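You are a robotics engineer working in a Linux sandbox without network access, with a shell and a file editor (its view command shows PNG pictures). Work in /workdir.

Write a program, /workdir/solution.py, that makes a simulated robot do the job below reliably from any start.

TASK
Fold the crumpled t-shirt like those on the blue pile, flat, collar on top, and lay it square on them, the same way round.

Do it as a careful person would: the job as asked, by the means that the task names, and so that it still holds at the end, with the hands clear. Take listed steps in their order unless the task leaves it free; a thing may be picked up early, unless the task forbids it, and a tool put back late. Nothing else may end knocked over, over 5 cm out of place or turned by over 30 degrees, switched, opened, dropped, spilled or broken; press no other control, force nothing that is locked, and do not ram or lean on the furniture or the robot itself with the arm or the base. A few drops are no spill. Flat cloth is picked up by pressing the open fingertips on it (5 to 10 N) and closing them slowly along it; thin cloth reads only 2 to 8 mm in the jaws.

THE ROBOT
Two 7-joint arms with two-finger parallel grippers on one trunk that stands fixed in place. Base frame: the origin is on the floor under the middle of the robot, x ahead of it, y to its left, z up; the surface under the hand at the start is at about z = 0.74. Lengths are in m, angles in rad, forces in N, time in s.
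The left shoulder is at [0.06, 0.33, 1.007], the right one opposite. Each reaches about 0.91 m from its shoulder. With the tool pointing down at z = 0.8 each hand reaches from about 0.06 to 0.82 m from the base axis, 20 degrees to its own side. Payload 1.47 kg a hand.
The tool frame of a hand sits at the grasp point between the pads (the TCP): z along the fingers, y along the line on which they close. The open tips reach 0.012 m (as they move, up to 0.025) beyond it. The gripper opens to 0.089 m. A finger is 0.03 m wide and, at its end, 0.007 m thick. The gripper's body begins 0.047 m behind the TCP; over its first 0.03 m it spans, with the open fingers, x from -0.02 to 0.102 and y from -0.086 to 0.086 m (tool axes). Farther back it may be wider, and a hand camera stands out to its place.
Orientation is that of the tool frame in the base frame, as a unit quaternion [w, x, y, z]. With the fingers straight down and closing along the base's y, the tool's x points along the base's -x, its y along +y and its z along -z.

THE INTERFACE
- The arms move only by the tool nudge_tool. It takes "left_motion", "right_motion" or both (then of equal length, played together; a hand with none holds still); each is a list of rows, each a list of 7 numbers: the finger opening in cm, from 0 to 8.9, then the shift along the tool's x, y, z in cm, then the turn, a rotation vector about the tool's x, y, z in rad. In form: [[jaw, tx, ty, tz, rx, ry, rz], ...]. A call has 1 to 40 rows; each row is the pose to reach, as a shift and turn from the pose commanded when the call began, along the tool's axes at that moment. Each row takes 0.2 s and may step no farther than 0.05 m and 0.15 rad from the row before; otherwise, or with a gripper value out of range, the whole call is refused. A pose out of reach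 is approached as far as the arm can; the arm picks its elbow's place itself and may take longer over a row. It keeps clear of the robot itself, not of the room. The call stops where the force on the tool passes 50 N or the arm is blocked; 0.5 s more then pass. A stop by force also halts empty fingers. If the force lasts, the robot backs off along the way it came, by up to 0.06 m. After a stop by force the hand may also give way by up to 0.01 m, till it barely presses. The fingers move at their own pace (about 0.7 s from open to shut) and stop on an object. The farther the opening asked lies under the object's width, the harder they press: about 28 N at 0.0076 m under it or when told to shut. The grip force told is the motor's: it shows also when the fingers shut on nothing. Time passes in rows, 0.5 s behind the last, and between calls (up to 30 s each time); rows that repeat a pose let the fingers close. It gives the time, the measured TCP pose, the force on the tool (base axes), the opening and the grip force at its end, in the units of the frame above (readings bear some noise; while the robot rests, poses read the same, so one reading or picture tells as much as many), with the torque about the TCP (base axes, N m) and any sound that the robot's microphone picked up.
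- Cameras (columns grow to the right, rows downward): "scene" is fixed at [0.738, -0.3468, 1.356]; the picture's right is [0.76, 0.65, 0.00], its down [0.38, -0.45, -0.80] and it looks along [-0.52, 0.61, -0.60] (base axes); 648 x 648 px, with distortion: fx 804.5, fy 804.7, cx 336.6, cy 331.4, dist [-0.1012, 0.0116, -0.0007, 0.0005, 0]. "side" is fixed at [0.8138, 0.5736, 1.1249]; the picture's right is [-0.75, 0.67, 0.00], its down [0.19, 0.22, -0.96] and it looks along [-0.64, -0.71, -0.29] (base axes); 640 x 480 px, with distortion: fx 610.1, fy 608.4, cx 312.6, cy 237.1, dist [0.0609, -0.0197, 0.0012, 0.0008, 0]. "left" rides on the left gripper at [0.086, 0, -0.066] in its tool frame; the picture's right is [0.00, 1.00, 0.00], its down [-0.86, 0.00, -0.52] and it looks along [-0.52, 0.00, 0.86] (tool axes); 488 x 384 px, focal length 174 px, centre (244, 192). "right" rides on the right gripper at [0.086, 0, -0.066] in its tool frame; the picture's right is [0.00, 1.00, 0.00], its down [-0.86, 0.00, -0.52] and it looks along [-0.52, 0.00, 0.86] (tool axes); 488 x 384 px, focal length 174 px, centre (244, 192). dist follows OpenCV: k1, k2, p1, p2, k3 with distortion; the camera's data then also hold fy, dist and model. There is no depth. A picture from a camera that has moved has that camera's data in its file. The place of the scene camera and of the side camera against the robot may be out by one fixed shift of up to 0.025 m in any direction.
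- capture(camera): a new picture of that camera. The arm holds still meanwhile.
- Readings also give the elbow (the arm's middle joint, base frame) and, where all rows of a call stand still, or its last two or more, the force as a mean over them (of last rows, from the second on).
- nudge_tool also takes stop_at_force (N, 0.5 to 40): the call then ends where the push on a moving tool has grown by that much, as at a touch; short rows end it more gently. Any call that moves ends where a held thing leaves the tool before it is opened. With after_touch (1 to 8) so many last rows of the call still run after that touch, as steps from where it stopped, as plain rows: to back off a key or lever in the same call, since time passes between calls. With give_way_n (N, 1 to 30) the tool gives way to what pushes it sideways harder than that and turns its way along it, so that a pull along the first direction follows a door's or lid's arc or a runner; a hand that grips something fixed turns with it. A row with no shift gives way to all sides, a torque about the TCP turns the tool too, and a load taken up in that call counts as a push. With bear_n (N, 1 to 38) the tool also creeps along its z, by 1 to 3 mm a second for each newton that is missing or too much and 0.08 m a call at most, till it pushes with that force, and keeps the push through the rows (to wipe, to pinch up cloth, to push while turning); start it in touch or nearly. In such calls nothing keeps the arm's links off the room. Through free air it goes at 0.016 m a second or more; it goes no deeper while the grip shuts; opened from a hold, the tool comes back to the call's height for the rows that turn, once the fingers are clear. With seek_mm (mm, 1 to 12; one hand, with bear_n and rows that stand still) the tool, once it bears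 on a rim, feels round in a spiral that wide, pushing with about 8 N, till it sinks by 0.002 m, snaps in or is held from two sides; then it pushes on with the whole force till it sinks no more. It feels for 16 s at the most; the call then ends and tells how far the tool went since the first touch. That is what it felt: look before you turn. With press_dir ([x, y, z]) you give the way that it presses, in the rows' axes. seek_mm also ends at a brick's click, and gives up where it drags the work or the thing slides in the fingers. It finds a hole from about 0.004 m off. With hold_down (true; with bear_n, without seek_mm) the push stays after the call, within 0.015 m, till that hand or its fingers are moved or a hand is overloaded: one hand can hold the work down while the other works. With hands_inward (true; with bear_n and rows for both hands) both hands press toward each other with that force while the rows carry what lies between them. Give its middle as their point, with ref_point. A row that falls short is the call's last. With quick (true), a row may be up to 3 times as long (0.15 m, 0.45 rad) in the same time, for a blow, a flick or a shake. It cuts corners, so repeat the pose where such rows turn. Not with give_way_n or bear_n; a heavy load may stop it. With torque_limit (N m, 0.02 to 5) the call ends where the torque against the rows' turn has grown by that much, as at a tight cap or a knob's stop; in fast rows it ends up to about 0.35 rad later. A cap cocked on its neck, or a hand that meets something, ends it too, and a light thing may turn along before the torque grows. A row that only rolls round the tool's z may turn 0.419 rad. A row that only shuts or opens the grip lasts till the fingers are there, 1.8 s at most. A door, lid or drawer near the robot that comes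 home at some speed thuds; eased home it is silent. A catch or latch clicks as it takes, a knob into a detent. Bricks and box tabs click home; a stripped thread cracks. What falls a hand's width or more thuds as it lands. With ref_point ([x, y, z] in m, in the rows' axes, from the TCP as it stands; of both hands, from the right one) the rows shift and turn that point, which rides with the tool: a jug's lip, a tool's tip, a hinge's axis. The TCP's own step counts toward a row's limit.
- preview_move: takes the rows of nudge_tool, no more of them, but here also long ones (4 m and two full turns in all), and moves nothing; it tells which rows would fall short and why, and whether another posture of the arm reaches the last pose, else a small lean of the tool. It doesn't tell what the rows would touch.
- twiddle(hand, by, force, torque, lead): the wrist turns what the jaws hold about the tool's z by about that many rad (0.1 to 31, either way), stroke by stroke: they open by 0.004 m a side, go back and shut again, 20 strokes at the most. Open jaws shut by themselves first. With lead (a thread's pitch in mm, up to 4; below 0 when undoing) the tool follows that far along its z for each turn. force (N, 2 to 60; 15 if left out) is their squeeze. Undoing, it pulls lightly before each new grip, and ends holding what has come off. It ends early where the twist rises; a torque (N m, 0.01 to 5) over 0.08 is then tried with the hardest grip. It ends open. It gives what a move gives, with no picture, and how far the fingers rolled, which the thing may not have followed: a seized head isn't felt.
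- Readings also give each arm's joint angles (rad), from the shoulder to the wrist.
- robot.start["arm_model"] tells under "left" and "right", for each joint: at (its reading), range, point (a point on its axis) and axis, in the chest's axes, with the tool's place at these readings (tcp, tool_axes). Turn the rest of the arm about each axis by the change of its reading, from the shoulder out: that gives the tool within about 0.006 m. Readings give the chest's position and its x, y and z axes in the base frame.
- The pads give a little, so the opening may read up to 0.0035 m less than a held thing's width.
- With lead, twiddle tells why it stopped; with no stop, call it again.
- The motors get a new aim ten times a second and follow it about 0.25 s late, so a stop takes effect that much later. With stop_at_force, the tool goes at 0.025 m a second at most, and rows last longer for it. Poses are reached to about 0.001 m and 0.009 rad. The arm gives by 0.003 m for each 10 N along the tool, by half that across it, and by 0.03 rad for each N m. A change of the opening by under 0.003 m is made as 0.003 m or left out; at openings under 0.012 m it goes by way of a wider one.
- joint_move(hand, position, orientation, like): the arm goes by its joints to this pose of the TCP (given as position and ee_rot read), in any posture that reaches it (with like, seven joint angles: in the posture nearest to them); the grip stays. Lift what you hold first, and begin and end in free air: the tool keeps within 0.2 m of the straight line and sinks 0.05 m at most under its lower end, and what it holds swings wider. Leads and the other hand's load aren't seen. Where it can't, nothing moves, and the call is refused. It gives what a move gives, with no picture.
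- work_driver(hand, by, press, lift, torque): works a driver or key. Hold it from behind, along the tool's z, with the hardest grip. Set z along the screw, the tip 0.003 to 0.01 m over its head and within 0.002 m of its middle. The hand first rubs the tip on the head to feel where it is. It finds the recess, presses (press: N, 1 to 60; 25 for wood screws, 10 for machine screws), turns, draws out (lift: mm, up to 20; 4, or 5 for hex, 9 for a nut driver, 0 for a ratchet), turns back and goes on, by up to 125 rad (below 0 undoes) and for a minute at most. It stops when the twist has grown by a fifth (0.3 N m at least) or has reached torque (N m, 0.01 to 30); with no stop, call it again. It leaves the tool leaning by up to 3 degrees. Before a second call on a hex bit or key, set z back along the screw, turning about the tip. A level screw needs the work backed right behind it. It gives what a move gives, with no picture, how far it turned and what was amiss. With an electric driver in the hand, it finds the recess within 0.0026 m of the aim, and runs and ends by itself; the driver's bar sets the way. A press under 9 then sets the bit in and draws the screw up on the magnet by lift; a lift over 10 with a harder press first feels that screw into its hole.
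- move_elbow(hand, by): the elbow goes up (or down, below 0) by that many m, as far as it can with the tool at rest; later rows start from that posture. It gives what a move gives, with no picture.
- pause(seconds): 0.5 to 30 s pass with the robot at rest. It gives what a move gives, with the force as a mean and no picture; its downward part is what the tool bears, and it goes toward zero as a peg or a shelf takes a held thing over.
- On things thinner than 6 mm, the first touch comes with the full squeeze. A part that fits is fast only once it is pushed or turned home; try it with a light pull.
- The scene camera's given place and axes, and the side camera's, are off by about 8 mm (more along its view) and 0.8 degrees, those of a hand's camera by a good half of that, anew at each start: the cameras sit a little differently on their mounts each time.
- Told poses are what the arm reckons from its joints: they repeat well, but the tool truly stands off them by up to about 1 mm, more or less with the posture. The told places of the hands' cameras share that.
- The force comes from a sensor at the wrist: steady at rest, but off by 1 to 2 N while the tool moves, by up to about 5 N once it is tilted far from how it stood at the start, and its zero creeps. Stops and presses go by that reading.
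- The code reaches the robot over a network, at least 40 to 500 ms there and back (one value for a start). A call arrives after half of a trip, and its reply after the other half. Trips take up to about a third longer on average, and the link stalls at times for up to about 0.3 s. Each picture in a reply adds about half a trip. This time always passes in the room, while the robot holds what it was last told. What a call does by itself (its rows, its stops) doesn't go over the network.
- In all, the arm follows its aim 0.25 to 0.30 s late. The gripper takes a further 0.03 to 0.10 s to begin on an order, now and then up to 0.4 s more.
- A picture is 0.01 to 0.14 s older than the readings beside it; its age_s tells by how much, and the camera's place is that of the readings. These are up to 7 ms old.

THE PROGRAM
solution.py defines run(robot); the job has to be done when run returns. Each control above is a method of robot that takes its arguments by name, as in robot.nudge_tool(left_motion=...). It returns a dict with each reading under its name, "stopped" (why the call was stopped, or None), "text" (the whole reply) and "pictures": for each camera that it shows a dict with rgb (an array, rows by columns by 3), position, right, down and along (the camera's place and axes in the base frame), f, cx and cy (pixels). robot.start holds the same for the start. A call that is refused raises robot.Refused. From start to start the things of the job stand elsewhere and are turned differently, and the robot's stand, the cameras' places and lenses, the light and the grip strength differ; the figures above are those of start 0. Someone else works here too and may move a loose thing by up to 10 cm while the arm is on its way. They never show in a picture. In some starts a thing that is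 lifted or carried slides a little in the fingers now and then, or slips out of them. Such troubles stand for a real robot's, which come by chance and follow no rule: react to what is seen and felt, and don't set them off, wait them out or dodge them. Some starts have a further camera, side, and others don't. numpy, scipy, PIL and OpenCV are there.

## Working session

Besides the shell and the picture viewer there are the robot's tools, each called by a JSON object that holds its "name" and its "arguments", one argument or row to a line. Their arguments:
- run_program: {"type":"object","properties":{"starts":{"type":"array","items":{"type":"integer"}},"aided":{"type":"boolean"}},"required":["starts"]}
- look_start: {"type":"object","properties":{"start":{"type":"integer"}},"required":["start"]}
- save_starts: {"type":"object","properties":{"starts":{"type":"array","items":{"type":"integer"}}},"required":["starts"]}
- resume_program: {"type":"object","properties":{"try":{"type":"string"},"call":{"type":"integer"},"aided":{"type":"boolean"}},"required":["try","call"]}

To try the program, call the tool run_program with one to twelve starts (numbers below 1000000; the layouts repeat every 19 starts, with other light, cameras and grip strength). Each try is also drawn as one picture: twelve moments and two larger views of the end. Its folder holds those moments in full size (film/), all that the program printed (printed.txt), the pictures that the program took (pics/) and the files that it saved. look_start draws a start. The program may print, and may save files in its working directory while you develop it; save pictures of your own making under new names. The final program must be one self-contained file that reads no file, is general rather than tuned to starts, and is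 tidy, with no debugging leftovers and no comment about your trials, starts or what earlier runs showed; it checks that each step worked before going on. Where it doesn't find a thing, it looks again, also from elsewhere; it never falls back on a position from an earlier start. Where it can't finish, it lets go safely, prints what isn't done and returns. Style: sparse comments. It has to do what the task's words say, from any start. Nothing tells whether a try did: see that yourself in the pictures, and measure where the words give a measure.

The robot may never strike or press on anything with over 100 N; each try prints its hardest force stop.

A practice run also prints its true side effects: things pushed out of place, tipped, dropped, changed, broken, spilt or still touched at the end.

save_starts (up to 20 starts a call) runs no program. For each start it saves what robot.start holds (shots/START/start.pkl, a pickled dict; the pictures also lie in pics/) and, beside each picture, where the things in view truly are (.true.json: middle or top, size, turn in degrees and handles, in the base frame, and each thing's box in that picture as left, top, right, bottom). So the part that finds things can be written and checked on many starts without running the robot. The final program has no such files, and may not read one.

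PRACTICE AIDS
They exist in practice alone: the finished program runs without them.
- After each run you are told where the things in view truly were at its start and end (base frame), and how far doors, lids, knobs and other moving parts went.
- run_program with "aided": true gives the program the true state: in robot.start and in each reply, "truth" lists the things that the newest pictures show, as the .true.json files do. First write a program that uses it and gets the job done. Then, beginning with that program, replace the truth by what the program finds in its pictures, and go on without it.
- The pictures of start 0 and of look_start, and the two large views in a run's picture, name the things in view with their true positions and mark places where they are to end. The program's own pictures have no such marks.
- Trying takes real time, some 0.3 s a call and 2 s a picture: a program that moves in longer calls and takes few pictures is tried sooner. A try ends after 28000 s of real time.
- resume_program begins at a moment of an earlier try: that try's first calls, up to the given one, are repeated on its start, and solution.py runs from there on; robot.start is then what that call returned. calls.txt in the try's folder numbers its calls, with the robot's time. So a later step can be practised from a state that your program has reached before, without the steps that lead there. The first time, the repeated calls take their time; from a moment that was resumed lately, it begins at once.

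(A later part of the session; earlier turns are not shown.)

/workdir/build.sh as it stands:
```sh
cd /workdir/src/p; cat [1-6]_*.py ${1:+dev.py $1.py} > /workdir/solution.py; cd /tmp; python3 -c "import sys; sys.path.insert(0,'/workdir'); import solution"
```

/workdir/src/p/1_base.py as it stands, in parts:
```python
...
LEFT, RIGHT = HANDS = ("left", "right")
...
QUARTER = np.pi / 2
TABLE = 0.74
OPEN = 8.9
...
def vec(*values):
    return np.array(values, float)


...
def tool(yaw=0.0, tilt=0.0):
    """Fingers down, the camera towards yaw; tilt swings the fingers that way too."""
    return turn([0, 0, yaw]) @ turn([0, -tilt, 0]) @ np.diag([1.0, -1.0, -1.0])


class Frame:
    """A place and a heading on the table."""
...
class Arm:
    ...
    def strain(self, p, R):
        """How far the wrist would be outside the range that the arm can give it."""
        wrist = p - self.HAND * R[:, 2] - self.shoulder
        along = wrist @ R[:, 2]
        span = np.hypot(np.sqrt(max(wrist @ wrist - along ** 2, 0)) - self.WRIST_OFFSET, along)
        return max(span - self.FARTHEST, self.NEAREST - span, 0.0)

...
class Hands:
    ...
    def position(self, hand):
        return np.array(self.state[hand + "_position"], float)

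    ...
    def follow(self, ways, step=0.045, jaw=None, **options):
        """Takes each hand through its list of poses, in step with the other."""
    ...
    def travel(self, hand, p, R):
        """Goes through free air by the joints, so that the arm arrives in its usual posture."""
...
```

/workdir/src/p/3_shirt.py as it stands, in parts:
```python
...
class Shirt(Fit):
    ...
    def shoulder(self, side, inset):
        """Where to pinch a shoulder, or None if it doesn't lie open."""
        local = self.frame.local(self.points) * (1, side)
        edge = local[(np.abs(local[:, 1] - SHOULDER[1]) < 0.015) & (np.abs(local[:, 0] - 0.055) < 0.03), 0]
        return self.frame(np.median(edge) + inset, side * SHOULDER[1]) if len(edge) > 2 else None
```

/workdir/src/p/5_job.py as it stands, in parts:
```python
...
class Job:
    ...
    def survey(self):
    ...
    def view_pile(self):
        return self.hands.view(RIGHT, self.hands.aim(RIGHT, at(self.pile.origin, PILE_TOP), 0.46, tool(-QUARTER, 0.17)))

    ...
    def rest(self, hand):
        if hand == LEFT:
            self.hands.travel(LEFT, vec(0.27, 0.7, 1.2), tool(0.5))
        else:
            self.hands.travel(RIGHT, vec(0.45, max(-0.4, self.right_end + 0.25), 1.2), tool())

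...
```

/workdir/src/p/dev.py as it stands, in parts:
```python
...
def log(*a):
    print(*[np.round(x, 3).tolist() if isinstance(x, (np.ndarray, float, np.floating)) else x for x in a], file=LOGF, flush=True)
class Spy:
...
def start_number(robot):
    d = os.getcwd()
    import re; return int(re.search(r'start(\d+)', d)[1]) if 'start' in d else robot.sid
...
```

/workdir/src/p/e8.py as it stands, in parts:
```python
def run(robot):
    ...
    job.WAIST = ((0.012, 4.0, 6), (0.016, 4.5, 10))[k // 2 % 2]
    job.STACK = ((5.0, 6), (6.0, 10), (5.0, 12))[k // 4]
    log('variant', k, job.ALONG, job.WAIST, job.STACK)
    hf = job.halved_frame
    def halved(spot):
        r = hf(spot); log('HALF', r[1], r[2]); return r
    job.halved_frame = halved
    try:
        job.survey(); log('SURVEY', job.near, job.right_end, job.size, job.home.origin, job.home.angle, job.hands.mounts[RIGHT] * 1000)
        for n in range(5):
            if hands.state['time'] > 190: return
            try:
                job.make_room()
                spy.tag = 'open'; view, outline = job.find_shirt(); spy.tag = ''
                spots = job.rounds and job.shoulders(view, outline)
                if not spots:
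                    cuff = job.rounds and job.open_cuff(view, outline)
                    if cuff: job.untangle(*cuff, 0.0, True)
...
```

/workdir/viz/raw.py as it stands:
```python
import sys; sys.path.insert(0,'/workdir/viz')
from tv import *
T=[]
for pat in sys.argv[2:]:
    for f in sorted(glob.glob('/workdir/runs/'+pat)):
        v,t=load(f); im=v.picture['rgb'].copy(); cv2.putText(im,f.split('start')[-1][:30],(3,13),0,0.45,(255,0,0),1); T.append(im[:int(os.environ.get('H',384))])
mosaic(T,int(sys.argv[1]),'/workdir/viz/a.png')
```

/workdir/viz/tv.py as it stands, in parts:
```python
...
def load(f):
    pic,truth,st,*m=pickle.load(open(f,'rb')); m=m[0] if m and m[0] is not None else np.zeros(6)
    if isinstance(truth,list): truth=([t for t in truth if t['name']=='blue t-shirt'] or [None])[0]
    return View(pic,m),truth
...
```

```bash
cd /workdir; for d in runs/016_start*; do echo == $d; grep -A1 "slide_pile.*stop_at_force" $d/log.txt | grep -v '^--' | paste - - | sed -e 's/real=[0-9]* //' -e "s/{'stop_at_force': 12}//" -e 's/(right hand): the force.*l\t/ /' -e 's/jaw.*//' | cut -c1-150; done
```

```text
== runs/016_start1140
#68 t=164.8 nudge11 slide_pile<stack  STOP stopped in row 10 (right hand): the force on the tool changed by as much as was asked; the commanded pose n
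#69 t=167.3 nudge2 slide_pile<stack  STOP stopped in row 2       right [0.557, -0.357, 0.759]  F [0.0, 0.0, -0.3] 
#70 t=168.9 nudge2 slide_pile<stack  	     right [0.558, -0.353, 0.76]  F [0.2, 0.0, -0.1] 
#97 t=243.9 nudge12 slide_pile  	     right [0.556, -0.217, 0.76]  F [0.0, 2.8, 2.2] 
== runs/016_start1176
#19 t=36.1 nudge10 slide_pile<make_room  STOP stopped in row 4       right [0.406, 0.118, 0.764]  F [0.0, 0.2, 0.1] 
#20 t=38.2 nudge7 slide_pile<make_room  STOP stopped in row 2       right [0.406, 0.095, 0.767]  F [0.1, -0.1, 0.0] 
#21 t=40.5 nudge6 slide_pile<make_room  STOP stopped in row 3       right [0.407, 0.066, 0.769]  F [0.3, 0.0, 0.2] 
#49 t=96.9 nudge7 slide_pile<make_room  STOP stopped in row 4       right [0.406, 0.05, 0.764]  F [0.2, 0.2, 0.0] 
#50 t=99.0 nudge4 slide_pile<make_room  STOP stopped in row 2       right [0.407, 0.026, 0.767]  F [0.3, 0.0, 0.1] 
#51 t=100.8 nudge3 slide_pile<make_room  STOP stopped in row 2       right [0.406, 0.01, 0.768]  F [0.1, 0.0, 0.0] 
#78 t=161.1 nudge4 slide_pile<make_room  	     right [0.406, -0.021, 0.76]  F [0.4, 1.8, 0.6] 
== runs/016_start1187
#72 t=174.5 nudge30 slide_pile<stack  STOP stopped in row 22 (right hand): the force on the tool changed by as much as was asked; the commanded pose n
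#73 t=181.3 nudge10 slide_pile<stack  STOP stopped in row 9       right [0.455, -0.407, 0.759]  F [-0.1, -0.2, -0.1] 
#74 t=183.6 nudge2 slide_pile<stack  	     right [0.455, -0.368, 0.761]  F [-0.2, -2.3, 1.4] 
#101 t=257.7 nudge31 slide_pile  STOP stopped in row 17 (right hand): the force on the tool changed by as much as was asked; the commanded pose now 	 
#102 t=259.9 nudge15 slide_pile  STOP stopped in row 2       right [0.455, -0.348, 0.763]  F [0.0, -0.4, -0.2] 
#103 t=262.0 nudge14 slide_pile  STOP stopped in row 2       right [0.454, -0.371, 0.764]  F [0.1, -0.2, -0.1] 
== runs/016_start1213
#70 t=191.1 nudge30 slide_pile<stack  	     right [0.407, -0.272, 0.759]  F [0.4, -1.0, 0.3] 
#97 t=258.4 nudge30 slide_pile  STOP stopped in row 4       right [0.408, 0.016, 0.762]  F [0.1, 0.2, 0.0] 
#98 t=260.8 nudge27 slide_pile  STOP stopped in row 2       right [0.408, -0.009, 0.765]  F [0.0, -0.1, -0.2] 
#99 t=263.4 nudge26 slide_pile  STOP stopped in row 3       right [0.408, -0.043, 0.768]  F [0.3, -0.2, -0.2] 
== runs/016_start1220
#70 t=168.0 nudge21 slide_pile<stack  STOP stopped in row 20 (right hand): the force on the tool changed by as much as was asked; the commanded pose n
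#71 t=170.3 nudge3 slide_pile<stack  	     right [0.556, -0.351, 0.76]  F [-1.2, -1.6, 2.0] 
#98 t=235.6 nudge21 slide_pile  STOP stopped in row 6       right [0.556, -0.103, 0.763]  F [-0.2, -0.6, -0.4] 
#99 t=238.6 nudge16 slide_pile  STOP stopped in row 3       right [0.557, -0.148, 0.766]  F [-0.2, -0.7, 0.0] 
#100 t=240.8 nudge14 slide_pile  STOP stopped in row 2       right [0.556, -0.173, 0.768]  F [0.1, -1.0, 0.5] 
== runs/016_start1236
#68 t=177.8 nudge10 slide_pile<stack  	     right [0.453, -0.281, 0.758]  F [0.4, -2.4, 1.7] 
#95 t=248.4 nudge10 slide_pile  STOP stopped in row 4       right [0.453, 0.02, 0.761]  F [0.0, -0.3, -0.1] 
#96 t=250.9 nudge7 slide_pile  STOP stopped in row 2       right [0.452, -0.006, 0.764]  F [0.0, 0.0, 0.3] 
#97 t=254.3 nudge6 slide_pile  STOP stopped in row 4       right [0.454, -0.054, 0.769]  F [0.8, -1.5, 1.6] 
== runs/016_start1259
#68 t=154.2 nudge6 slide_pile<stack  	     right [0.556, -0.354, 0.758]  F [0.5, -2.2, 1.9] 
#95 t=216.7 nudge6 slide_pile  STOP stopped in row 5       right [0.555, -0.072, 0.764]  F [0.3, 0.3, -0.1] 
#96 t=219.5 nudge3 slide_pile  STOP stopped in row 3       right [0.554, -0.111, 0.766]  F [0.4, 0.6, -0.4] 
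#97 t=220.4 nudge1 slide_pile  	     right [0.556, -0.114, 0.766]  F [-0.7, 3.2, 2.2] 
== runs/016_start1287
#84 t=196.0 nudge28 slide_pile<stack  STOP stopped in row 22 (right hand): the force on the tool changed by as much as was asked; the commanded pose n
#85 t=202.4 nudge7 slide_pile<stack  	     right [0.506, -0.317, 0.76]  F [-0.2, 0.5, 0.3] 
#112 t=260.1 nudge28 slide_pile  STOP stopped in row 5       right [0.506, -0.052, 0.764]  F [-0.7, 0.5, 0.7] 
#113 t=262.8 nudge24 slide_pile  STOP stopped in row 3       right [0.506, -0.091, 0.767]  F [-0.6, 0.7, 0.7] 
#114 t=264.9 nudge22 slide_pile  STOP stopped in row 2       right [0.507, -0.115, 0.768]  F [-0.9, 0.7, 0.5] 
== runs/016_start1298
== runs/016_start1313
#70 t=157.1 nudge24 slide_pile<stack  STOP stopped in row 19 (right hand): the force on the tool changed by as much as was asked; the commanded pose n
#71 t=161.4 nudge6 slide_pile<stack  STOP stopped in row 6       right [0.406, -0.274, 0.759]  F [0.3, -0.1, 0.2] 
#72 t=163.0 nudge2 slide_pile<stack  	     right [0.406, -0.25, 0.761]  F [-0.1, -1.9, 0.5] 
#99 t=222.9 nudge24 slide_pile  STOP stopped in row 4       right [0.408, 0.049, 0.764]  F [0.5, -0.4, 0.0] 
#100 t=225.7 nudge21 slide_pile  STOP stopped in row 3       right [0.409, 0.015, 0.768]  F [0.6, -0.4, 0.1] 
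#101 t=227.9 nudge20 slide_pile  STOP stopped in row 3       right [0.408, -0.011, 0.77]  F [0.6, -0.7, 1.4] 
== runs/016_start1348
#68 t=167.1 nudge15 slide_pile<stack  	     right [0.507, -0.316, 0.757]  F [0.4, -2.4, 1.8] 
#95 t=228.7 nudge16 slide_pile  STOP stopped in row 6       right [0.506, -0.052, 0.764]  F [0.4, -0.3, 0.2] 
#96 t=230.6 nudge11 slide_pile  STOP stopped in row 2       right [0.507, -0.069, 0.766]  F [0.8, -0.6, 0.3] 
#97 t=232.5 nudge10 slide_pile  STOP stopped in row 2       right [0.506, -0.086, 0.766]  F [0.5, -0.3, 0.2] 
== runs/016_start1356
#70 t=153.4 nudge20 slide_pile<stack  STOP stopped in row 12 (right hand): the force on the tool changed by as much as was asked; the commanded pose n
#71 t=157.6 nudge9 slide_pile<stack  STOP stopped in row 5       right [0.454, -0.377, 0.759]  F [0.1, -0.3, 0.3] 
#72 t=160.4 nudge5 slide_pile<stack  STOP stopped in row 3       right [0.455, -0.334, 0.761]  F [0.0, -0.2, 0.1] 
#99 t=219.2 nudge17 slide_pile  STOP stopped in row 6       right [0.455, -0.07, 0.764]  F [0.1, -0.2, 0.4] 
#100 t=222.1 nudge13 slide_pile  STOP stopped in row 3       right [0.455, -0.111, 0.766]  F [0.1, 0.0, 0.5] 
#101 t=223.8 nudge11 slide_pile  STOP stopped in row 2       right [0.456, -0.126, 0.767]  F [0.0, -0.1, 0.4] 
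```

```bash
cd /workdir; H=230 python3 viz/raw.py 5 '016_start*/cap_*_back.pkl'; cp viz/a.png viz/b.png;  H=230 python3 viz/raw.py 4 '016_start*/cap_*_side.pkl'
```

```text
(no output)
```

View /workdir/viz/a.png

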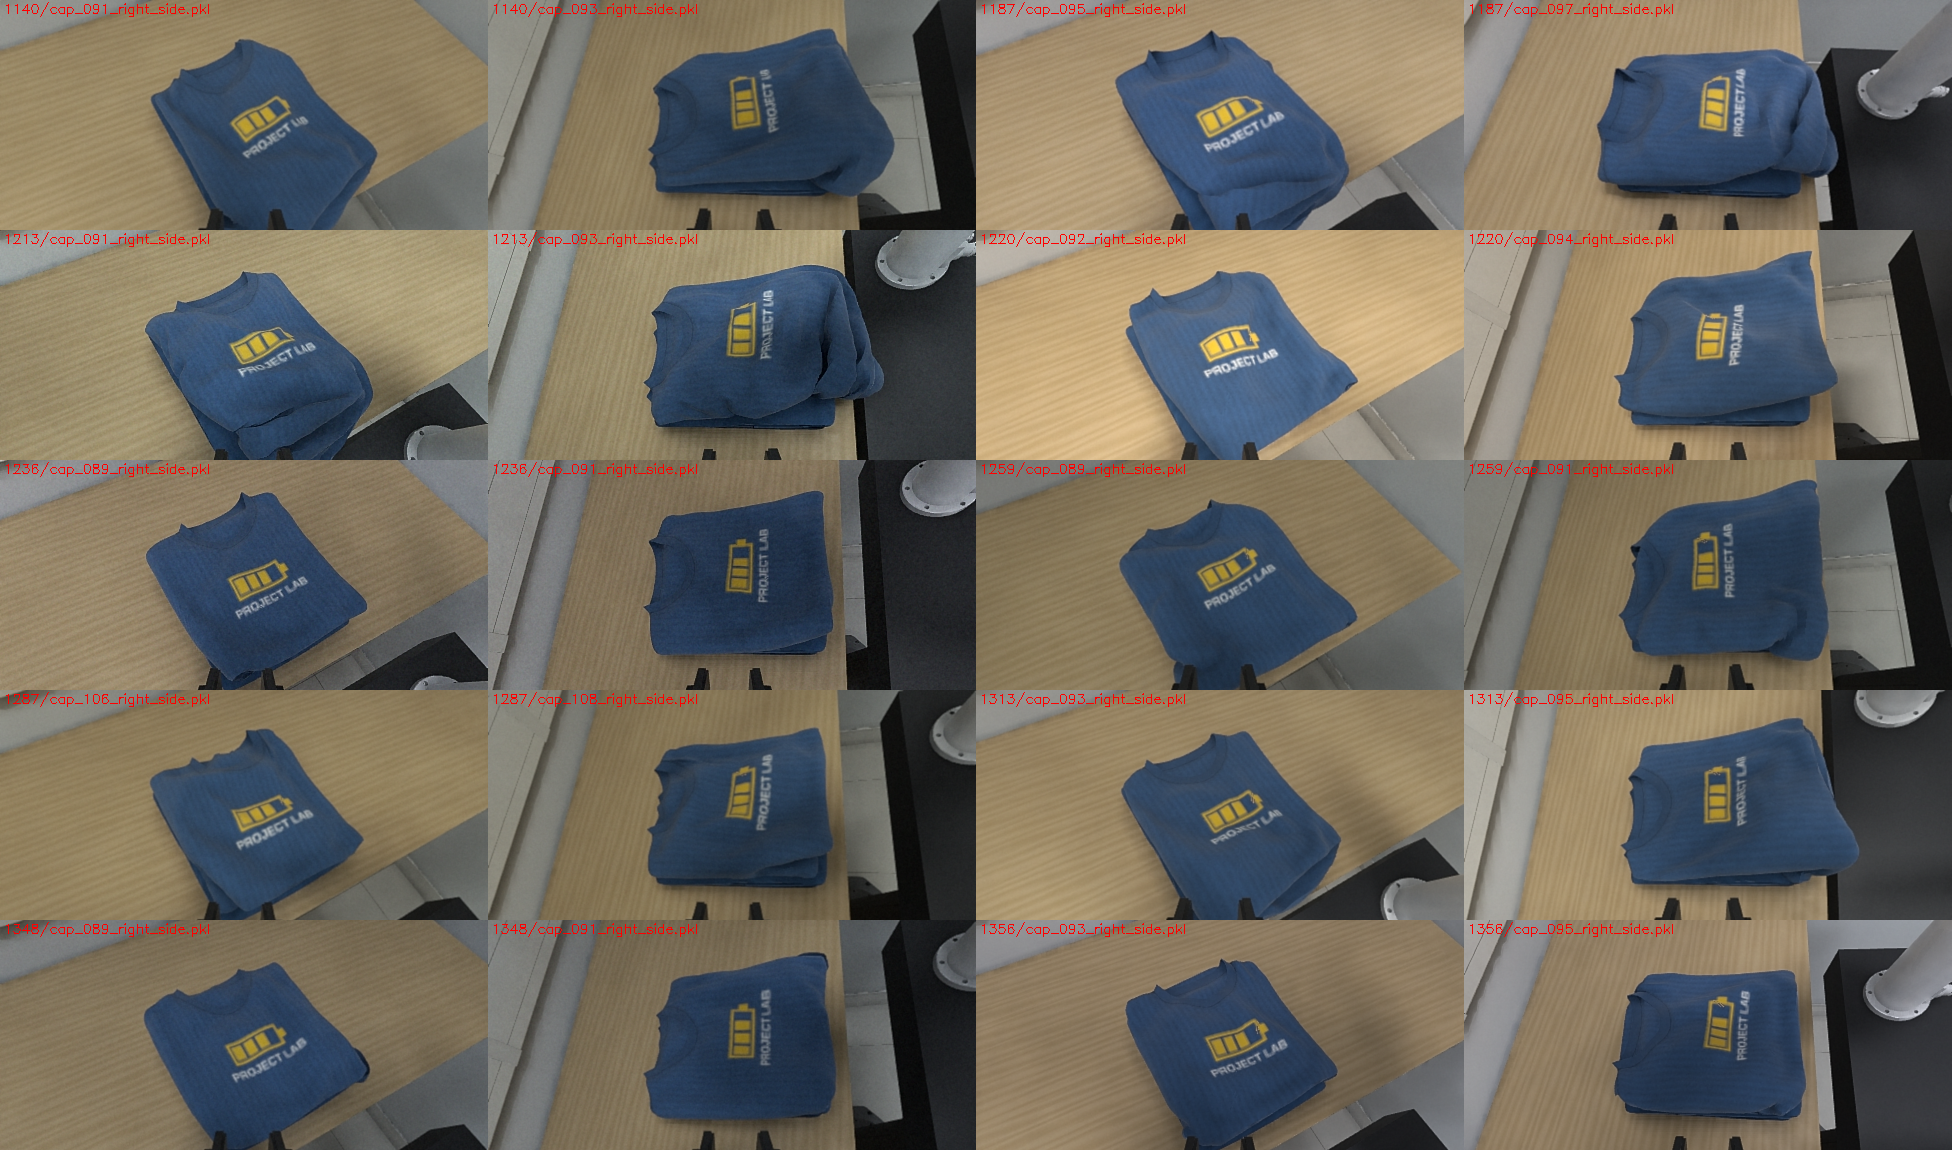

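View /workdir/viz/b.png

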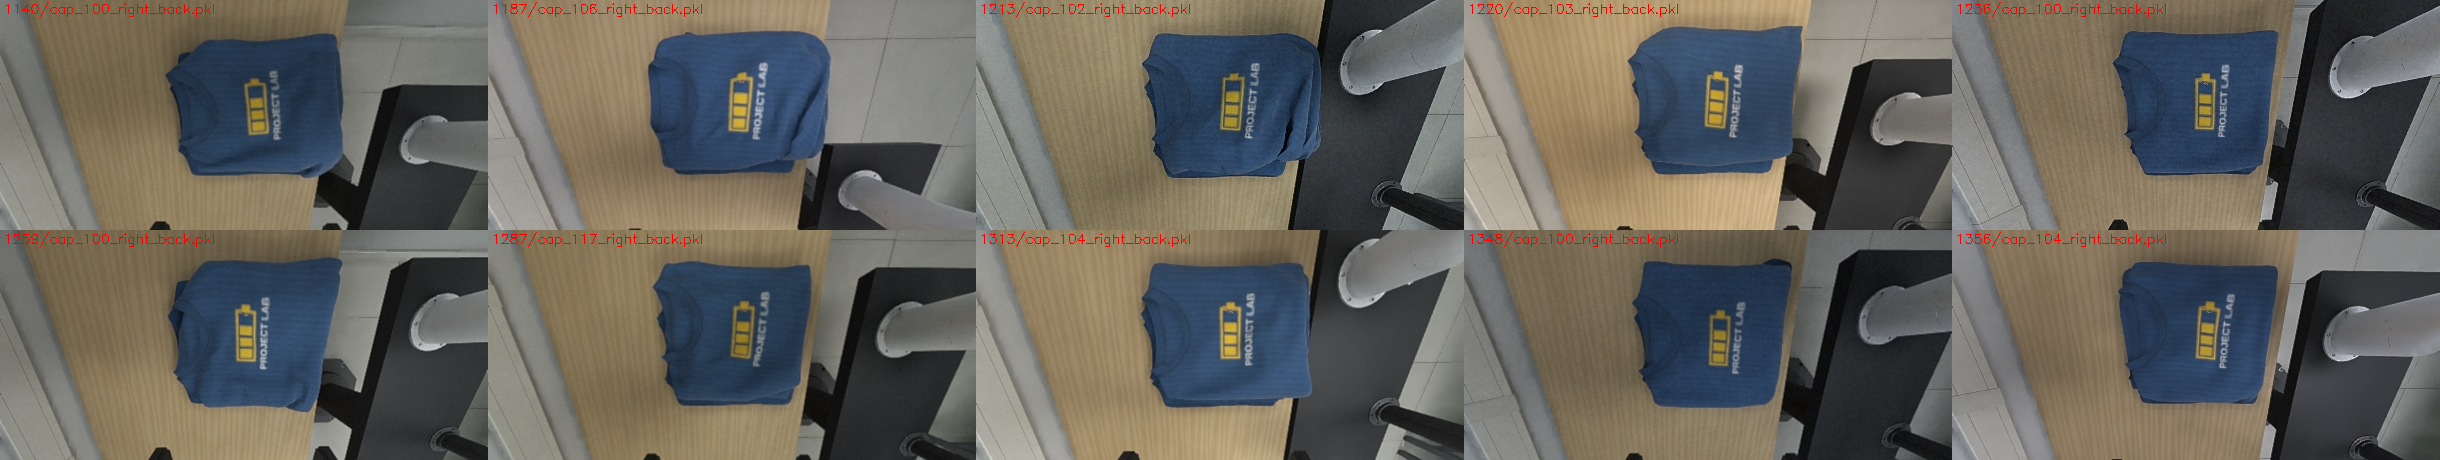

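```bash
cd /workdir; grep -n "" runs/016_start1236/calls.txt | sed -n '95,98p' | cut -c1-700; for s in 1187 1313 1356 1220; do grep -A1 "slide_pile<stack {'stop" runs/016_start$s/log.txt | grep right\ \\[ | cut -c1-150; done; cat shots/0/pics/*scene*.true.json | python3 -c "
import json,sys
d=json.load(sys.stdin)
for t in (d if isinstance(d,list) else d.get('things',d)):
    print(str(t)[:420])
"
```

```text
95:95 248.4 s nudge_tool
96:96 250.9 s nudge_tool
97:97 254.3 s nudge_tool
98:98 256.3 s nudge_tool
     right [0.454, -0.549, 0.757]  F [0.0, -0.2, 0.0] jaw 0.089 [-0.7, 0.3, 0.2, 2.3, -0.1, 0.5, 1.2]
     right [0.455, -0.407, 0.759]  F [-0.1, -0.2, -0.1] jaw 0.089 [-0.5, 0.2, 0.2, 2.5, -0.1, 0.4, 1.5]
     right [0.455, -0.368, 0.761]  F [-0.2, -2.3, 1.4] jaw 0.089 [-0.4, 0.2, 0.3, 2.5, -0.1, 0.4, 1.6]
     right [0.404, -0.355, 0.759]  F [0.1, -0.1, 0.0] jaw 0.089 [-0.3, 0.1, 0.2, 2.7, -0.0, 0.4, 1.5]
     right [0.406, -0.274, 0.759]  F [0.3, -0.1, 0.2] jaw 0.089 [-0.1, 0.1, 0.3, 2.7, -0.0, 0.4, 1.8]
     right [0.406, -0.25, 0.761]  F [-0.1, -1.9, 0.5] jaw 0.089 [-0.1, 0.1, 0.3, 2.7, -0.1, 0.4, 1.8]
     right [0.454, -0.459, 0.756]  F [0.2, -0.1, 0.2] jaw 0.089 [-0.4, 0.2, 0.0, 2.5, -0.0, 0.4, 1.3]
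     right [0.454, -0.377, 0.759]  F [0.1, -0.3, 0.3] jaw 0.089 [-0.2, 0.2, 0.1, 2.5, -0.0, 0.4, 1.5]
     right [0.455, -0.334, 0.761]  F [0.0, -0.2, 0.1] jaw 0.089 [-0.1, 0.2, 0.1, 2.5, -0.0, 0.4, 1.6]
     right [0.557, -0.39, 0.757]  F [-0.3, -0.2, 0.0] jaw 0.089 [-0.2, 0.4, 0.1, 2.1, -0.1, 0.6, 1.5]
     right [0.556, -0.351, 0.76]  F [-1.2, -1.6, 2.0] jaw 0.089 [-0.1, 0.4, 0.1, 2.1, -0.1, 0.6, 1.6]
{'name': 'blue t-shirt', 'centre': [0.582, 0.138, 0.787], 'corners': [[0.482, 0.208, 0.758], [0.569, 0.01, 0.826], [0.684, 0.077, 0.766], [0.585, 0.271, 0.742]], 'top_z': 0.869, 'own_corners': [[0.658, 0.099, 0.741], [0.637, 0.147, 0.741], [0.549, 0.258, 0.741], [0.653, 0.21, 0.741]], 'lies_open': 0.12, 'neck': [0.602, 0.146, 0.838], 'box': [429, 410, 666, 640]}
{'name': 'folded blue t-shirt', 'centre': [0.554, -0.374, 0.769], 'size': [0.286, 0.372, 0.02], 'yaw': -89.0, 'tilt': 0, 'foot_top_z': [0.76, 0.779]}
{'name': 'folded blue t-shirt', 'centre': [0.571, -0.369, 0.749], 'size': [0.286, 0.372, 0.02], 'yaw': -91.0, 'tilt': 0, 'foot_top_z': [0.736, 0.762]}
```

```bash
cd /workdir; cp -r src/p src/p_016; cat > src/p/e9.py <<'EOF'
def push(job, y, tilt, height, limit=12):
    hands, frame = job.hands, job.pile
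    way = np.sign(y - frame.origin[1])
    behind = way * (job.size[1] / 2 + 0.013)
    first, last = frame.origin[1] - behind, y - behind
    yaw = -way * QUARTER
    def pose(y, height):
        options = []
        for extra in np.arange(0, 0.5, 0.02):
            R = tool(yaw, tilt + extra * np.sign(yaw * (y - hands.arms[RIGHT].shoulder[1])))
            p = vec(frame.origin[0] + 0.005, y, TABLE + height + 0.015 * abs(R[2, 0])) - 0.012 * R[:, 2]
            options.append((round(hands.arms[RIGHT].strain(p, R), 3), extra, p, R))
        return min(options, key=lambda option: option[:2])[2:]
    hands.travel(RIGHT, *pose(first - 0.025 * way, 0.2))
    hands.follow({RIGHT: [pose(first - 0.025 * way, 0.06)]}, 0.04, jaw=OPEN)
    hands.follow({RIGHT: [pose(first - 0.025 * way, 0.012)]}, 0.025)
    stops = 0
    for _ in range(5):
        places = np.linspace(hands.position(RIGHT)[1] + 0.012 * way, last, 9)
        hands.follow({RIGHT: [pose(y, height) for y in places]}, 0.02, stop_at_force=limit)
        if not hands.state["stopped"]: break
        stops += 1
        if _ == 0: log('TEXT', hands.state['text'][:900].replace('\n', ' | '))
    log('PUSH', int(way), tilt, height, 'stops', stops, 'F', hands.state['right_contact_force'], 'p', hands.position(RIGHT), 'j', np.round(hands.state['right_joint angles'], 1))
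    last = hands.position(RIGHT)[1]
    hands.follow({RIGHT: [pose(last - 0.02 * way, 0.012), pose(last - 0.03 * way, 0.18)]})
    job.pile = Frame((frame.origin[0], last + behind), frame.angle)
def run(robot):
    sid = start_number(robot); k = (sid // 19) % 12
    spy = Spy(robot); job = Job(spy); spy.mounts = job.hands.mounts; hands = job.hands
    try:
        job.rest(LEFT)
        for y in (0.0, -0.3, -0.55):
            view = hands.view(RIGHT, hands.pose(RIGHT, vec(0.28, y, 1.32), tool(0, 0.4)))
            tops = [t for t in spy.truth if 'folded' in t['name'] and t['centre'][2] > 0.76]
            if tops: break
        job.pile = job.home = Frame(tops[0]['centre'][:2], 0.0); job.size = vec(0.372, 0.286); hands.wall = job.home.origin[1] - 0.41
        y0 = job.home.origin[1]
        V = [(0.0, 0.005), (0.0, 0.002), (-0.08, 0.002), (0.08, 0.003)]
        push(job, y0 - 0.04, *V[k % 4])
        for i in range(3):
            v = V[(k + i) % 4]
            push(job, y0 + 0.06, *v); push(job, y0 - 0.04, *v)
            job.view_pile()
            log('BOTH', v, job.pile.origin, [(t['centre'], t['yaw'], t['tilt']) for t in spy.truth if 'folded' in t['name']])
    except Exception:
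        log('FAIL', traceback.format_exc()[-400:])
EOF
sh build.sh e9; python3 -c "
L=[0,1,2,7,10,18,4,5,13,15,6,11]
print([l+19*(72+k) for k,l in enumerate(L)])"
```

```text
[1368, 1388, 1408, 1432, 1454, 1481, 1486, 1506, 1533, 1554, 1564, 1588]
```

{"name": "run_program", "arguments": {
  "starts": [1368,1388,1408,1432,1454,1481,1486,1506,1533,1554,1564,1588],
  "aided": true
}}

```text
start 1368: the program ran to its end; ended at 9 s after 3 calls; force stops 0; side effects: none; picture: runs/017_start1368/film.png
truly, at the start (base frame, m): blue t-shirt middle [0.582, 0.138, 0.787], its own corners (two of the hem, then the upper outer ends) [[0.658, 0.099, 0.741], [0.637, 0.147, 0.741], [0.549, 0.258, 0.741], [0.653, 0.21, 0.741]], the middle of its top edge [0.602, 0.146, 0.838], 12% lying open; folded blue t-shirt middle [0.554, -0.374, 0.769], turned -89.0 degrees
truly, at the end (base frame, m): blue t-shirt middle [0.582, 0.138, 0.787], its own corners (two of the hem, then the upper outer ends) [[0.658, 0.099, 0.741], [0.637, 0.147, 0.741], [0.549, 0.258, 0.741], [0.653, 0.21, 0.741]], the middle of its top edge [0.602, 0.146, 0.838], 12% lying open

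start 1388: the program ran to its end; ended at 10 s after 3 calls; force stops 0; side effects: none; picture: runs/017_start1388/film.png
truly, at the start (base frame, m): blue t-shirt middle [0.471, 0.232, 0.787], its own corners (two of the hem, then the upper outer ends) [[0.555, 0.217, 0.741], [0.522, 0.257, 0.741], [0.405, 0.338, 0.741], [0.519, 0.322, 0.741]], the middle of its top edge [0.488, 0.246, 0.838], 12% lying open; folded blue t-shirt middle [0.454, -0.274, 0.769], turned -89.0 degrees; folded blue t-shirt middle [0.471, -0.269, 0.749], turned -91.0 degrees
truly, at the end (base frame, m): blue t-shirt middle [0.471, 0.232, 0.787], its own corners (two of the hem, then the upper outer ends) [[0.555, 0.217, 0.741], [0.522, 0.257, 0.741], [0.405, 0.338, 0.741], [0.519, 0.322, 0.741]], the middle of its top edge [0.488, 0.246, 0.838], 12% lying open

start 1408: the program ran to its end; ended at 8 s after 3 calls; force stops 0; side effects: none; picture: runs/017_start1408/film.png
truly, at the start (base frame, m): blue t-shirt middle [0.397, -0.071, 0.787], its own corners (two of the hem, then the upper outer ends) [[0.468, -0.117, 0.741], [0.453, -0.068, 0.741], [0.377, 0.053, 0.741], [0.475, -0.006, 0.741]], the middle of its top edge [0.417, -0.065, 0.838], 12% lying open; folded blue t-shirt middle [0.404, -0.524, 0.769], turned -89.0 degrees; folded blue t-shirt middle [0.421, -0.519, 0.749], turned -91.0 degrees
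truly, at the end (base frame, m): blue t-shirt middle [0.397, -0.071, 0.787], its own corners (two of the hem, then the upper outer ends) [[0.468, -0.117, 0.741], [0.453, -0.068, 0.741], [0.377, 0.053, 0.741], [0.475, -0.006, 0.741]], the middle of its top edge [0.417, -0.065, 0.838], 12% lying open

start 1432: the program ran to its end; ended at 8 s after 3 calls; force stops 0; side effects: none; picture: runs/017_start1432/film.png
truly, at the start (base frame, m): blue t-shirt middle [0.48, -0.046, 0.787], its own corners (two of the hem, then the upper outer ends) [[0.551, -0.093, 0.741], [0.536, -0.043, 0.741], [0.461, 0.078, 0.741], [0.558, 0.018, 0.741]], the middle of its top edge [0.5, -0.04, 0.838], 12% lying open; folded blue t-shirt middle [0.454, -0.474, 0.769], turned -89.0 degrees; folded blue t-shirt middle [0.471, -0.469, 0.749], turned -91.0 degrees
truly, at the end (base frame, m): blue t-shirt middle [0.48, -0.046, 0.787], its own corners (two of the hem, then the upper outer ends) [[0.551, -0.093, 0.741], [0.536, -0.043, 0.741], [0.461, 0.078, 0.741], [0.558, 0.018, 0.741]], the middle of its top edge [0.5, -0.04, 0.838], 12% lying open

start 1454: the program ran to its end; ended at 8 s after 3 calls; force stops 0; side effects: none; picture: runs/017_start1454/film.png
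truly, at the start (base frame, m): blue t-shirt middle [0.547, 0.007, 0.787], its own corners (two of the hem, then the upper outer ends) [[0.619, -0.038, 0.741], [0.603, 0.011, 0.741], [0.525, 0.13, 0.741], [0.624, 0.073, 0.741]], the middle of its top edge [0.567, 0.013, 0.838], 12% lying open
truly, at the end (base frame, m): blue t-shirt middle [0.547, 0.007, 0.787], its own corners (two of the hem, then the upper outer ends) [[0.619, -0.038, 0.741], [0.603, 0.011, 0.741], [0.525, 0.13, 0.741], [0.624, 0.073, 0.741]], the middle of its top edge [0.567, 0.013, 0.838], 12% lying open

start 1481: the program ran to its end; ended at 8 s after 3 calls; force stops 0; side effects: none; picture: runs/017_start1481/film.png
truly, at the start (base frame, m): blue t-shirt middle [0.462, -0.008, 0.787], its own corners (two of the hem, then the upper outer ends) [[0.507, -0.081, 0.741], [0.514, -0.03, 0.741], [0.496, 0.112, 0.741], [0.56, 0.017, 0.741]], the middle of its top edge [0.483, -0.012, 0.838], 12% lying open; folded blue t-shirt middle [0.504, -0.424, 0.769], turned -89.0 degrees; folded blue t-shirt middle [0.521, -0.419, 0.749], turned -91.0 degrees
truly, at the end (base frame, m): blue t-shirt middle [0.462, -0.008, 0.787], its own corners (two of the hem, then the upper outer ends) [[0.507, -0.081, 0.741], [0.514, -0.03, 0.741], [0.496, 0.112, 0.741], [0.56, 0.017, 0.741]], the middle of its top edge [0.483, -0.012, 0.838], 12% lying open

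start 1486: the program ran to its end; ended at 8 s after 3 calls; force stops 0; side effects: none; picture: runs/017_start1486/film.png
truly, at the start (base frame, m): blue t-shirt middle [0.593, -0.148, 0.787], its own corners (two of the hem, then the upper outer ends) [[0.649, -0.212, 0.741], [0.648, -0.16, 0.741], [0.607, -0.024, 0.741], [0.685, -0.107, 0.741]], the middle of its top edge [0.614, -0.148, 0.838], 12% lying open
truly, at the end (base frame, m): blue t-shirt middle [0.593, -0.148, 0.787], its own corners (two of the hem, then the upper outer ends) [[0.649, -0.212, 0.741], [0.648, -0.16, 0.741], [0.607, -0.024, 0.741], [0.685, -0.107, 0.741]], the middle of its top edge [0.614, -0.148, 0.838], 12% lying open

start 1506: the program ran to its end; ended at 10 s after 3 calls; force stops 0; side effects: none; picture: runs/017_start1506/film.png
truly, at the start (base frame, m): blue t-shirt middle [0.592, 0.223, 0.787], its own corners (two of the hem, then the upper outer ends) [[0.675, 0.208, 0.741], [0.642, 0.248, 0.741], [0.526, 0.329, 0.741], [0.639, 0.313, 0.741]], the middle of its top edge [0.608, 0.236, 0.838], 12% lying open; folded blue t-shirt middle [0.554, -0.274, 0.769], turned -89.0 degrees; folded blue t-shirt middle [0.571, -0.269, 0.749], turned -91.0 degrees
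truly, at the end (base frame, m): blue t-shirt middle [0.592, 0.223, 0.787], its own corners (two of the hem, then the upper outer ends) [[0.675, 0.208, 0.741], [0.642, 0.248, 0.741], [0.526, 0.329, 0.741], [0.639, 0.313, 0.741]], the middle of its top edge [0.608, 0.236, 0.838], 12% lying open

start 1533: the program ran to its end; ended at 8 s after 3 calls; force stops 0; side effects: none; picture: runs/017_start1533/film.png
truly, at the start (base frame, m): blue t-shirt middle [0.39, -0.115, 0.787], its own corners (two of the hem, then the upper outer ends) [[0.444, -0.181, 0.741], [0.444, -0.129, 0.741], [0.408, 0.008, 0.741], [0.484, -0.077, 0.741]], the middle of its top edge [0.411, -0.116, 0.838], 12% lying open
truly, at the end (base frame, m): blue t-shirt middle [0.39, -0.115, 0.787], its own corners (two of the hem, then the upper outer ends) [[0.444, -0.181, 0.741], [0.444, -0.129, 0.741], [0.408, 0.008, 0.741], [0.484, -0.077, 0.741]], the middle of its top edge [0.411, -0.116, 0.838], 12% lying open

start 1554: the program ran to its end; ended at 8 s after 3 calls; force stops 0; side effects: none; picture: runs/017_start1554/film.png
truly, at the start (base frame, m): blue t-shirt middle [0.496, -0.052, 0.787], its own corners (two of the hem, then the upper outer ends) [[0.545, -0.121, 0.741], [0.549, -0.07, 0.741], [0.523, 0.07, 0.741], [0.592, -0.021, 0.741]], the middle of its top edge [0.517, -0.054, 0.838], 12% lying open; folded blue t-shirt middle [0.454, -0.474, 0.769], turned -89.0 degrees; folded blue t-shirt middle [0.471, -0.469, 0.749], turned -91.0 degrees
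truly, at the end (base frame, m): blue t-shirt middle [0.496, -0.052, 0.787], its own corners (two of the hem, then the upper outer ends) [[0.545, -0.121, 0.741], [0.549, -0.07, 0.741], [0.523, 0.07, 0.741], [0.592, -0.021, 0.741]], the middle of its top edge [0.517, -0.054, 0.838], 12% lying open

start 1564: the program ran to its end; ended at 8 s after 3 calls; force stops 0; side effects: none; picture: runs/017_start1564/film.png
truly, at the start (base frame, m): blue t-shirt middle [0.447, -0.18, 0.787], its own corners (two of the hem, then the upper outer ends) [[0.511, -0.236, 0.741], [0.503, -0.185, 0.741], [0.444, -0.055, 0.741], [0.533, -0.127, 0.741]], the middle of its top edge [0.468, -0.177, 0.838], 12% lying open
truly, at the end (base frame, m): blue t-shirt middle [0.447, -0.18, 0.787], its own corners (two of the hem, then the upper outer ends) [[0.511, -0.236, 0.741], [0.503, -0.185, 0.741], [0.444, -0.055, 0.741], [0.533, -0.127, 0.741]], the middle of its top edge [0.468, -0.177, 0.838], 12% lying open

start 1588: the program ran to its end; ended at 7 s after 3 calls; force stops 0; side effects: none; picture: runs/017_start1588/film.png
truly, at the start (base frame, m): blue t-shirt middle [0.46, -0.259, 0.787], its own corners (two of the hem, then the upper outer ends) [[0.523, -0.316, 0.741], [0.516, -0.265, 0.741], [0.459, -0.134, 0.741], [0.547, -0.208, 0.741]], the middle of its top edge [0.481, -0.257, 0.838], 12% lying open; folded blue t-shirt middle [0.454, -0.674, 0.769], turned -89.0 degrees; folded blue t-shirt middle [0.471, -0.669, 0.749], turned -91.0 degrees
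truly, at the end (base frame, m): blue t-shirt middle [0.46, -0.259, 0.787], its own corners (two of the hem, then the upper outer ends) [[0.523, -0.316, 0.741], [0.516, -0.265, 0.741], [0.459, -0.134, 0.741], [0.547, -0.208, 0.741]], the middle of its top edge [0.481, -0.257, 0.838], 12% lying open
```

```bash
cd /workdir; tail -8 runs/017_start1368/log.txt | cut -c1-250
```

```text
#1 t=3.4 real=4 joint0 rest {'hand': 'left'} 
     left [0.27, 0.7, 1.201]  F [0.2, -0.3, 0.0] jaw 0.089 [-1.0, -0.1, -0.1, 1.5, 0.0, 1.8, -0.6]
#2 t=8.3 real=8 joint0  {'hand': 'right'} 
     right [0.28, -0.0, 1.32]  F [0.0, -0.1, -0.1] jaw 0.089 [1.1, -0.1, 0.1, 1.2, -0.4, 1.9, 1.1]
FAIL s.st.items() if a not in ('pictures', 'text', 'arm_model')}, getattr(s, 'mounts', {}).get(cam)), open(f'cap_{s.n:03d}_{cam}_{s.tag or names[0]}.pkl', 'wb'))
                                                                                                                                                                                                      ~~~~~^^^
IndexError: list index out of range
```

```bash
cd /workdir; sed -i "s/{s.tag or names\[0\]}/{s.tag or (names + ['top'])[0]}/" src/p/dev.py; sh build.sh e9; cat dry/all.sh; cd /tmp; python3 /workdir/dry/fake.py 0 2>&1 | tail -5 | cut -c1-200
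```

```text
cd /tmp; (python3 /workdir/dry/fake.py 17 2 16 9 0 2>&1 | cut -c1-200 > /tmp/o1 &  python3 /workdir/dry/fake.py 1 4 5 6 14 2>&1 | cut -c1-200 > /tmp/o2; wait); cat /tmp/o1 /tmp/o2 | awk '!($3=="arms" && $5>0.13)'
    tops = [t for t in spy.truth if 'folded' in t['name'] and t['centre'][2] > 0.76]
                       ^^^^^^^^^
TypeError: 'NoneType' object is not iterable
```

{"name": "run_program", "arguments": {
  "starts": [1368,1388,1408,1432,1454,1481,1486,1506],
  "aided": true
}}

```text
start 1368: the program ran to its end; ended at 14 s after 7 calls; force stops 0; side effects: none; picture: runs/018_start1368/film.png
truly, at the start (base frame, m): blue t-shirt middle [0.582, 0.138, 0.787], its own corners (two of the hem, then the upper outer ends) [[0.658, 0.099, 0.741], [0.637, 0.147, 0.741], [0.549, 0.258, 0.741], [0.653, 0.21, 0.741]], the middle of its top edge [0.602, 0.146, 0.838], 12% lying open; folded blue t-shirt middle [0.554, -0.374, 0.769], turned -89.0 degrees
truly, at the end (base frame, m): blue t-shirt middle [0.582, 0.138, 0.787], its own corners (two of the hem, then the upper outer ends) [[0.658, 0.099, 0.741], [0.637, 0.147, 0.741], [0.549, 0.258, 0.741], [0.653, 0.21, 0.741]], the middle of its top edge [0.602, 0.146, 0.838], 12% lying open

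start 1388: the program ran to its end; ended at 14 s after 7 calls; force stops 0; side effects: none; picture: runs/018_start1388/film.png
truly, at the start (base frame, m): blue t-shirt middle [0.471, 0.232, 0.787], its own corners (two of the hem, then the upper outer ends) [[0.555, 0.217, 0.741], [0.522, 0.257, 0.741], [0.405, 0.338, 0.741], [0.519, 0.322, 0.741]], the middle of its top edge [0.488, 0.246, 0.838], 12% lying open; folded blue t-shirt middle [0.454, -0.274, 0.769], turned -89.0 degrees; folded blue t-shirt middle [0.471, -0.269, 0.749], turned -91.0 degrees
truly, at the end (base frame, m): blue t-shirt middle [0.471, 0.232, 0.787], its own corners (two of the hem, then the upper outer ends) [[0.555, 0.217, 0.741], [0.522, 0.257, 0.741], [0.405, 0.338, 0.741], [0.519, 0.322, 0.741]], the middle of its top edge [0.488, 0.246, 0.838], 12% lying open

start 1408: the program ran to its end; ended at 13 s after 7 calls; force stops 0; side effects: none; picture: runs/018_start1408/film.png
truly, at the start (base frame, m): blue t-shirt middle [0.397, -0.071, 0.787], its own corners (two of the hem, then the upper outer ends) [[0.468, -0.117, 0.741], [0.453, -0.068, 0.741], [0.377, 0.053, 0.741], [0.475, -0.006, 0.741]], the middle of its top edge [0.417, -0.065, 0.838], 12% lying open; folded blue t-shirt middle [0.404, -0.524, 0.769], turned -89.0 degrees; folded blue t-shirt middle [0.421, -0.519, 0.749], turned -91.0 degrees
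truly, at the end (base frame, m): blue t-shirt middle [0.397, -0.071, 0.787], its own corners (two of the hem, then the upper outer ends) [[0.468, -0.117, 0.741], [0.453, -0.068, 0.741], [0.377, 0.053, 0.741], [0.475, -0.006, 0.741]], the middle of its top edge [0.417, -0.065, 0.838], 12% lying open

start 1432: the program ran to its end; ended at 13 s after 7 calls; force stops 0; side effects: none; picture: runs/018_start1432/film.png
truly, at the start (base frame, m): blue t-shirt middle [0.48, -0.046, 0.787], its own corners (two of the hem, then the upper outer ends) [[0.551, -0.093, 0.741], [0.536, -0.043, 0.741], [0.461, 0.078, 0.741], [0.558, 0.018, 0.741]], the middle of its top edge [0.5, -0.04, 0.838], 12% lying open; folded blue t-shirt middle [0.454, -0.474, 0.769], turned -89.0 degrees; folded blue t-shirt middle [0.471, -0.469, 0.749], turned -91.0 degrees
truly, at the end (base frame, m): blue t-shirt middle [0.48, -0.046, 0.787], its own corners (two of the hem, then the upper outer ends) [[0.551, -0.093, 0.741], [0.536, -0.043, 0.741], [0.461, 0.078, 0.741], [0.558, 0.018, 0.741]], the middle of its top edge [0.5, -0.04, 0.838], 12% lying open

start 1454: the program ran to its end; ended at 13 s after 7 calls; force stops 0; side effects: none; picture: runs/018_start1454/film.png
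truly, at the start (base frame, m): blue t-shirt middle [0.547, 0.007, 0.787], its own corners (two of the hem, then the upper outer ends) [[0.619, -0.038, 0.741], [0.603, 0.011, 0.741], [0.525, 0.13, 0.741], [0.624, 0.073, 0.741]], the middle of its top edge [0.567, 0.013, 0.838], 12% lying open
truly, at the end (base frame, m): blue t-shirt middle [0.547, 0.007, 0.787], its own corners (two of the hem, then the upper outer ends) [[0.619, -0.038, 0.741], [0.603, 0.011, 0.741], [0.525, 0.13, 0.741], [0.624, 0.073, 0.741]], the middle of its top edge [0.567, 0.013, 0.838], 12% lying open

start 1481: the program ran to its end; ended at 13 s after 7 calls; force stops 0; side effects: none; picture: runs/018_start1481/film.png
truly, at the start (base frame, m): blue t-shirt middle [0.462, -0.008, 0.787], its own corners (two of the hem, then the upper outer ends) [[0.507, -0.081, 0.741], [0.514, -0.03, 0.741], [0.496, 0.112, 0.741], [0.56, 0.017, 0.741]], the middle of its top edge [0.483, -0.012, 0.838], 12% lying open; folded blue t-shirt middle [0.504, -0.424, 0.769], turned -89.0 degrees; folded blue t-shirt middle [0.521, -0.419, 0.749], turned -91.0 degrees
truly, at the end (base frame, m): blue t-shirt middle [0.462, -0.008, 0.787], its own corners (two of the hem, then the upper outer ends) [[0.507, -0.081, 0.741], [0.514, -0.03, 0.741], [0.496, 0.112, 0.741], [0.56, 0.017, 0.741]], the middle of its top edge [0.483, -0.012, 0.838], 12% lying open

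start 1486: the program ran to its end; ended at 13 s after 7 calls; force stops 0; side effects: none; picture: runs/018_start1486/film.png
truly, at the start (base frame, m): blue t-shirt middle [0.593, -0.148, 0.787], its own corners (two of the hem, then the upper outer ends) [[0.649, -0.212, 0.741], [0.648, -0.16, 0.741], [0.607, -0.024, 0.741], [0.685, -0.107, 0.741]], the middle of its top edge [0.614, -0.148, 0.838], 12% lying open
truly, at the end (base frame, m): blue t-shirt middle [0.593, -0.148, 0.787], its own corners (two of the hem, then the upper outer ends) [[0.649, -0.212, 0.741], [0.648, -0.16, 0.741], [0.607, -0.024, 0.741], [0.685, -0.107, 0.741]], the middle of its top edge [0.614, -0.148, 0.838], 12% lying open

start 1506: the program ran to its end; ended at 15 s after 7 calls; force stops 0; side effects: none; picture: runs/018_start1506/film.png
truly, at the start (base frame, m): blue t-shirt middle [0.592, 0.223, 0.787], its own corners (two of the hem, then the upper outer ends) [[0.675, 0.208, 0.741], [0.642, 0.248, 0.741], [0.526, 0.329, 0.741], [0.639, 0.313, 0.741]], the middle of its top edge [0.608, 0.236, 0.838], 12% lying open; folded blue t-shirt middle [0.554, -0.274, 0.769], turned -89.0 degrees; folded blue t-shirt middle [0.571, -0.269, 0.749], turned -91.0 degrees
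truly, at the end (base frame, m): blue t-shirt middle [0.592, 0.223, 0.787], its own corners (two of the hem, then the upper outer ends) [[0.675, 0.208, 0.741], [0.642, 0.248, 0.741], [0.526, 0.329, 0.741], [0.639, 0.313, 0.741]], the middle of its top edge [0.608, 0.236, 0.838], 12% lying open
```

```bash
cd /workdir; tail -12 runs/018_start1368/log.txt | cut -c1-250; python3 -c "
import pickle,glob
f=sorted(glob.glob('runs/018_start1368/cap*'))[0]
p=pickle.load(open(f,'rb')); print(f,[ (t['name'],t['centre']) for t in p[1]])"
```

```text
#5 capture right 
     truth [[0.658, 0.099, 0.741], [0.637, 0.147, 0.741], [0.549, 0.258, 0.741], [0.653, 0.21, 0.741]] [0.602, 0.146, 0.838] 0.12 0.869 None None
#6 t=13.5 real=15 joint0  {'hand': 'right'} 
     right [0.279, -0.55, 1.32]  F [-0.1, -0.3, -0.1] jaw 0.089 [-1.1, -0.5, -0.0, 1.5, 0.4, 1.9, -0.9]
#7 capture right 
     truth [[0.658, 0.099, 0.741], [0.637, 0.147, 0.741], [0.549, 0.258, 0.741], [0.653, 0.21, 0.741]] [0.602, 0.146, 0.838] 0.12 0.869 None None
FAIL Traceback (most recent call last):
  File "solution.py", line 1089, in run
    job.pile = job.home = Frame(tops[0]['centre'][:2], 0.0); job.size = vec(0.372, 0.286); hands.wall = job.home.origin[1] - 0.41
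                                ~~~~^^^
IndexError: list index out of range

runs/018_start1368/cap_003_right_top.pkl [('blue t-shirt', [0.582, 0.138, 0.787])]
```

```bash
cd /workdir; python3 - <<'EOF'
s=open('src/p/e9.py').read()
a=s.index("        job.rest(LEFT)\n"); b=s.index("        y0 = job.home")
s=s[:a]+"        job.survey()\n"+s[b:]
s=s.replace("for t in spy.truth if","for t in spy.truth or [] if")
open('src/p/e9.py','w').write(s)
EOF
sh build.sh e9; cd /tmp; python3 /workdir/dry/fake.py 0 2>&1 | tail -3 | cut -c1-200; grep -c PUSH /tmp/log.txt; tail -3 /tmp/log.txt | cut -c1-200
```

```text
== 0 [ 0.55 -0.37] time 101 calls 56
0
```

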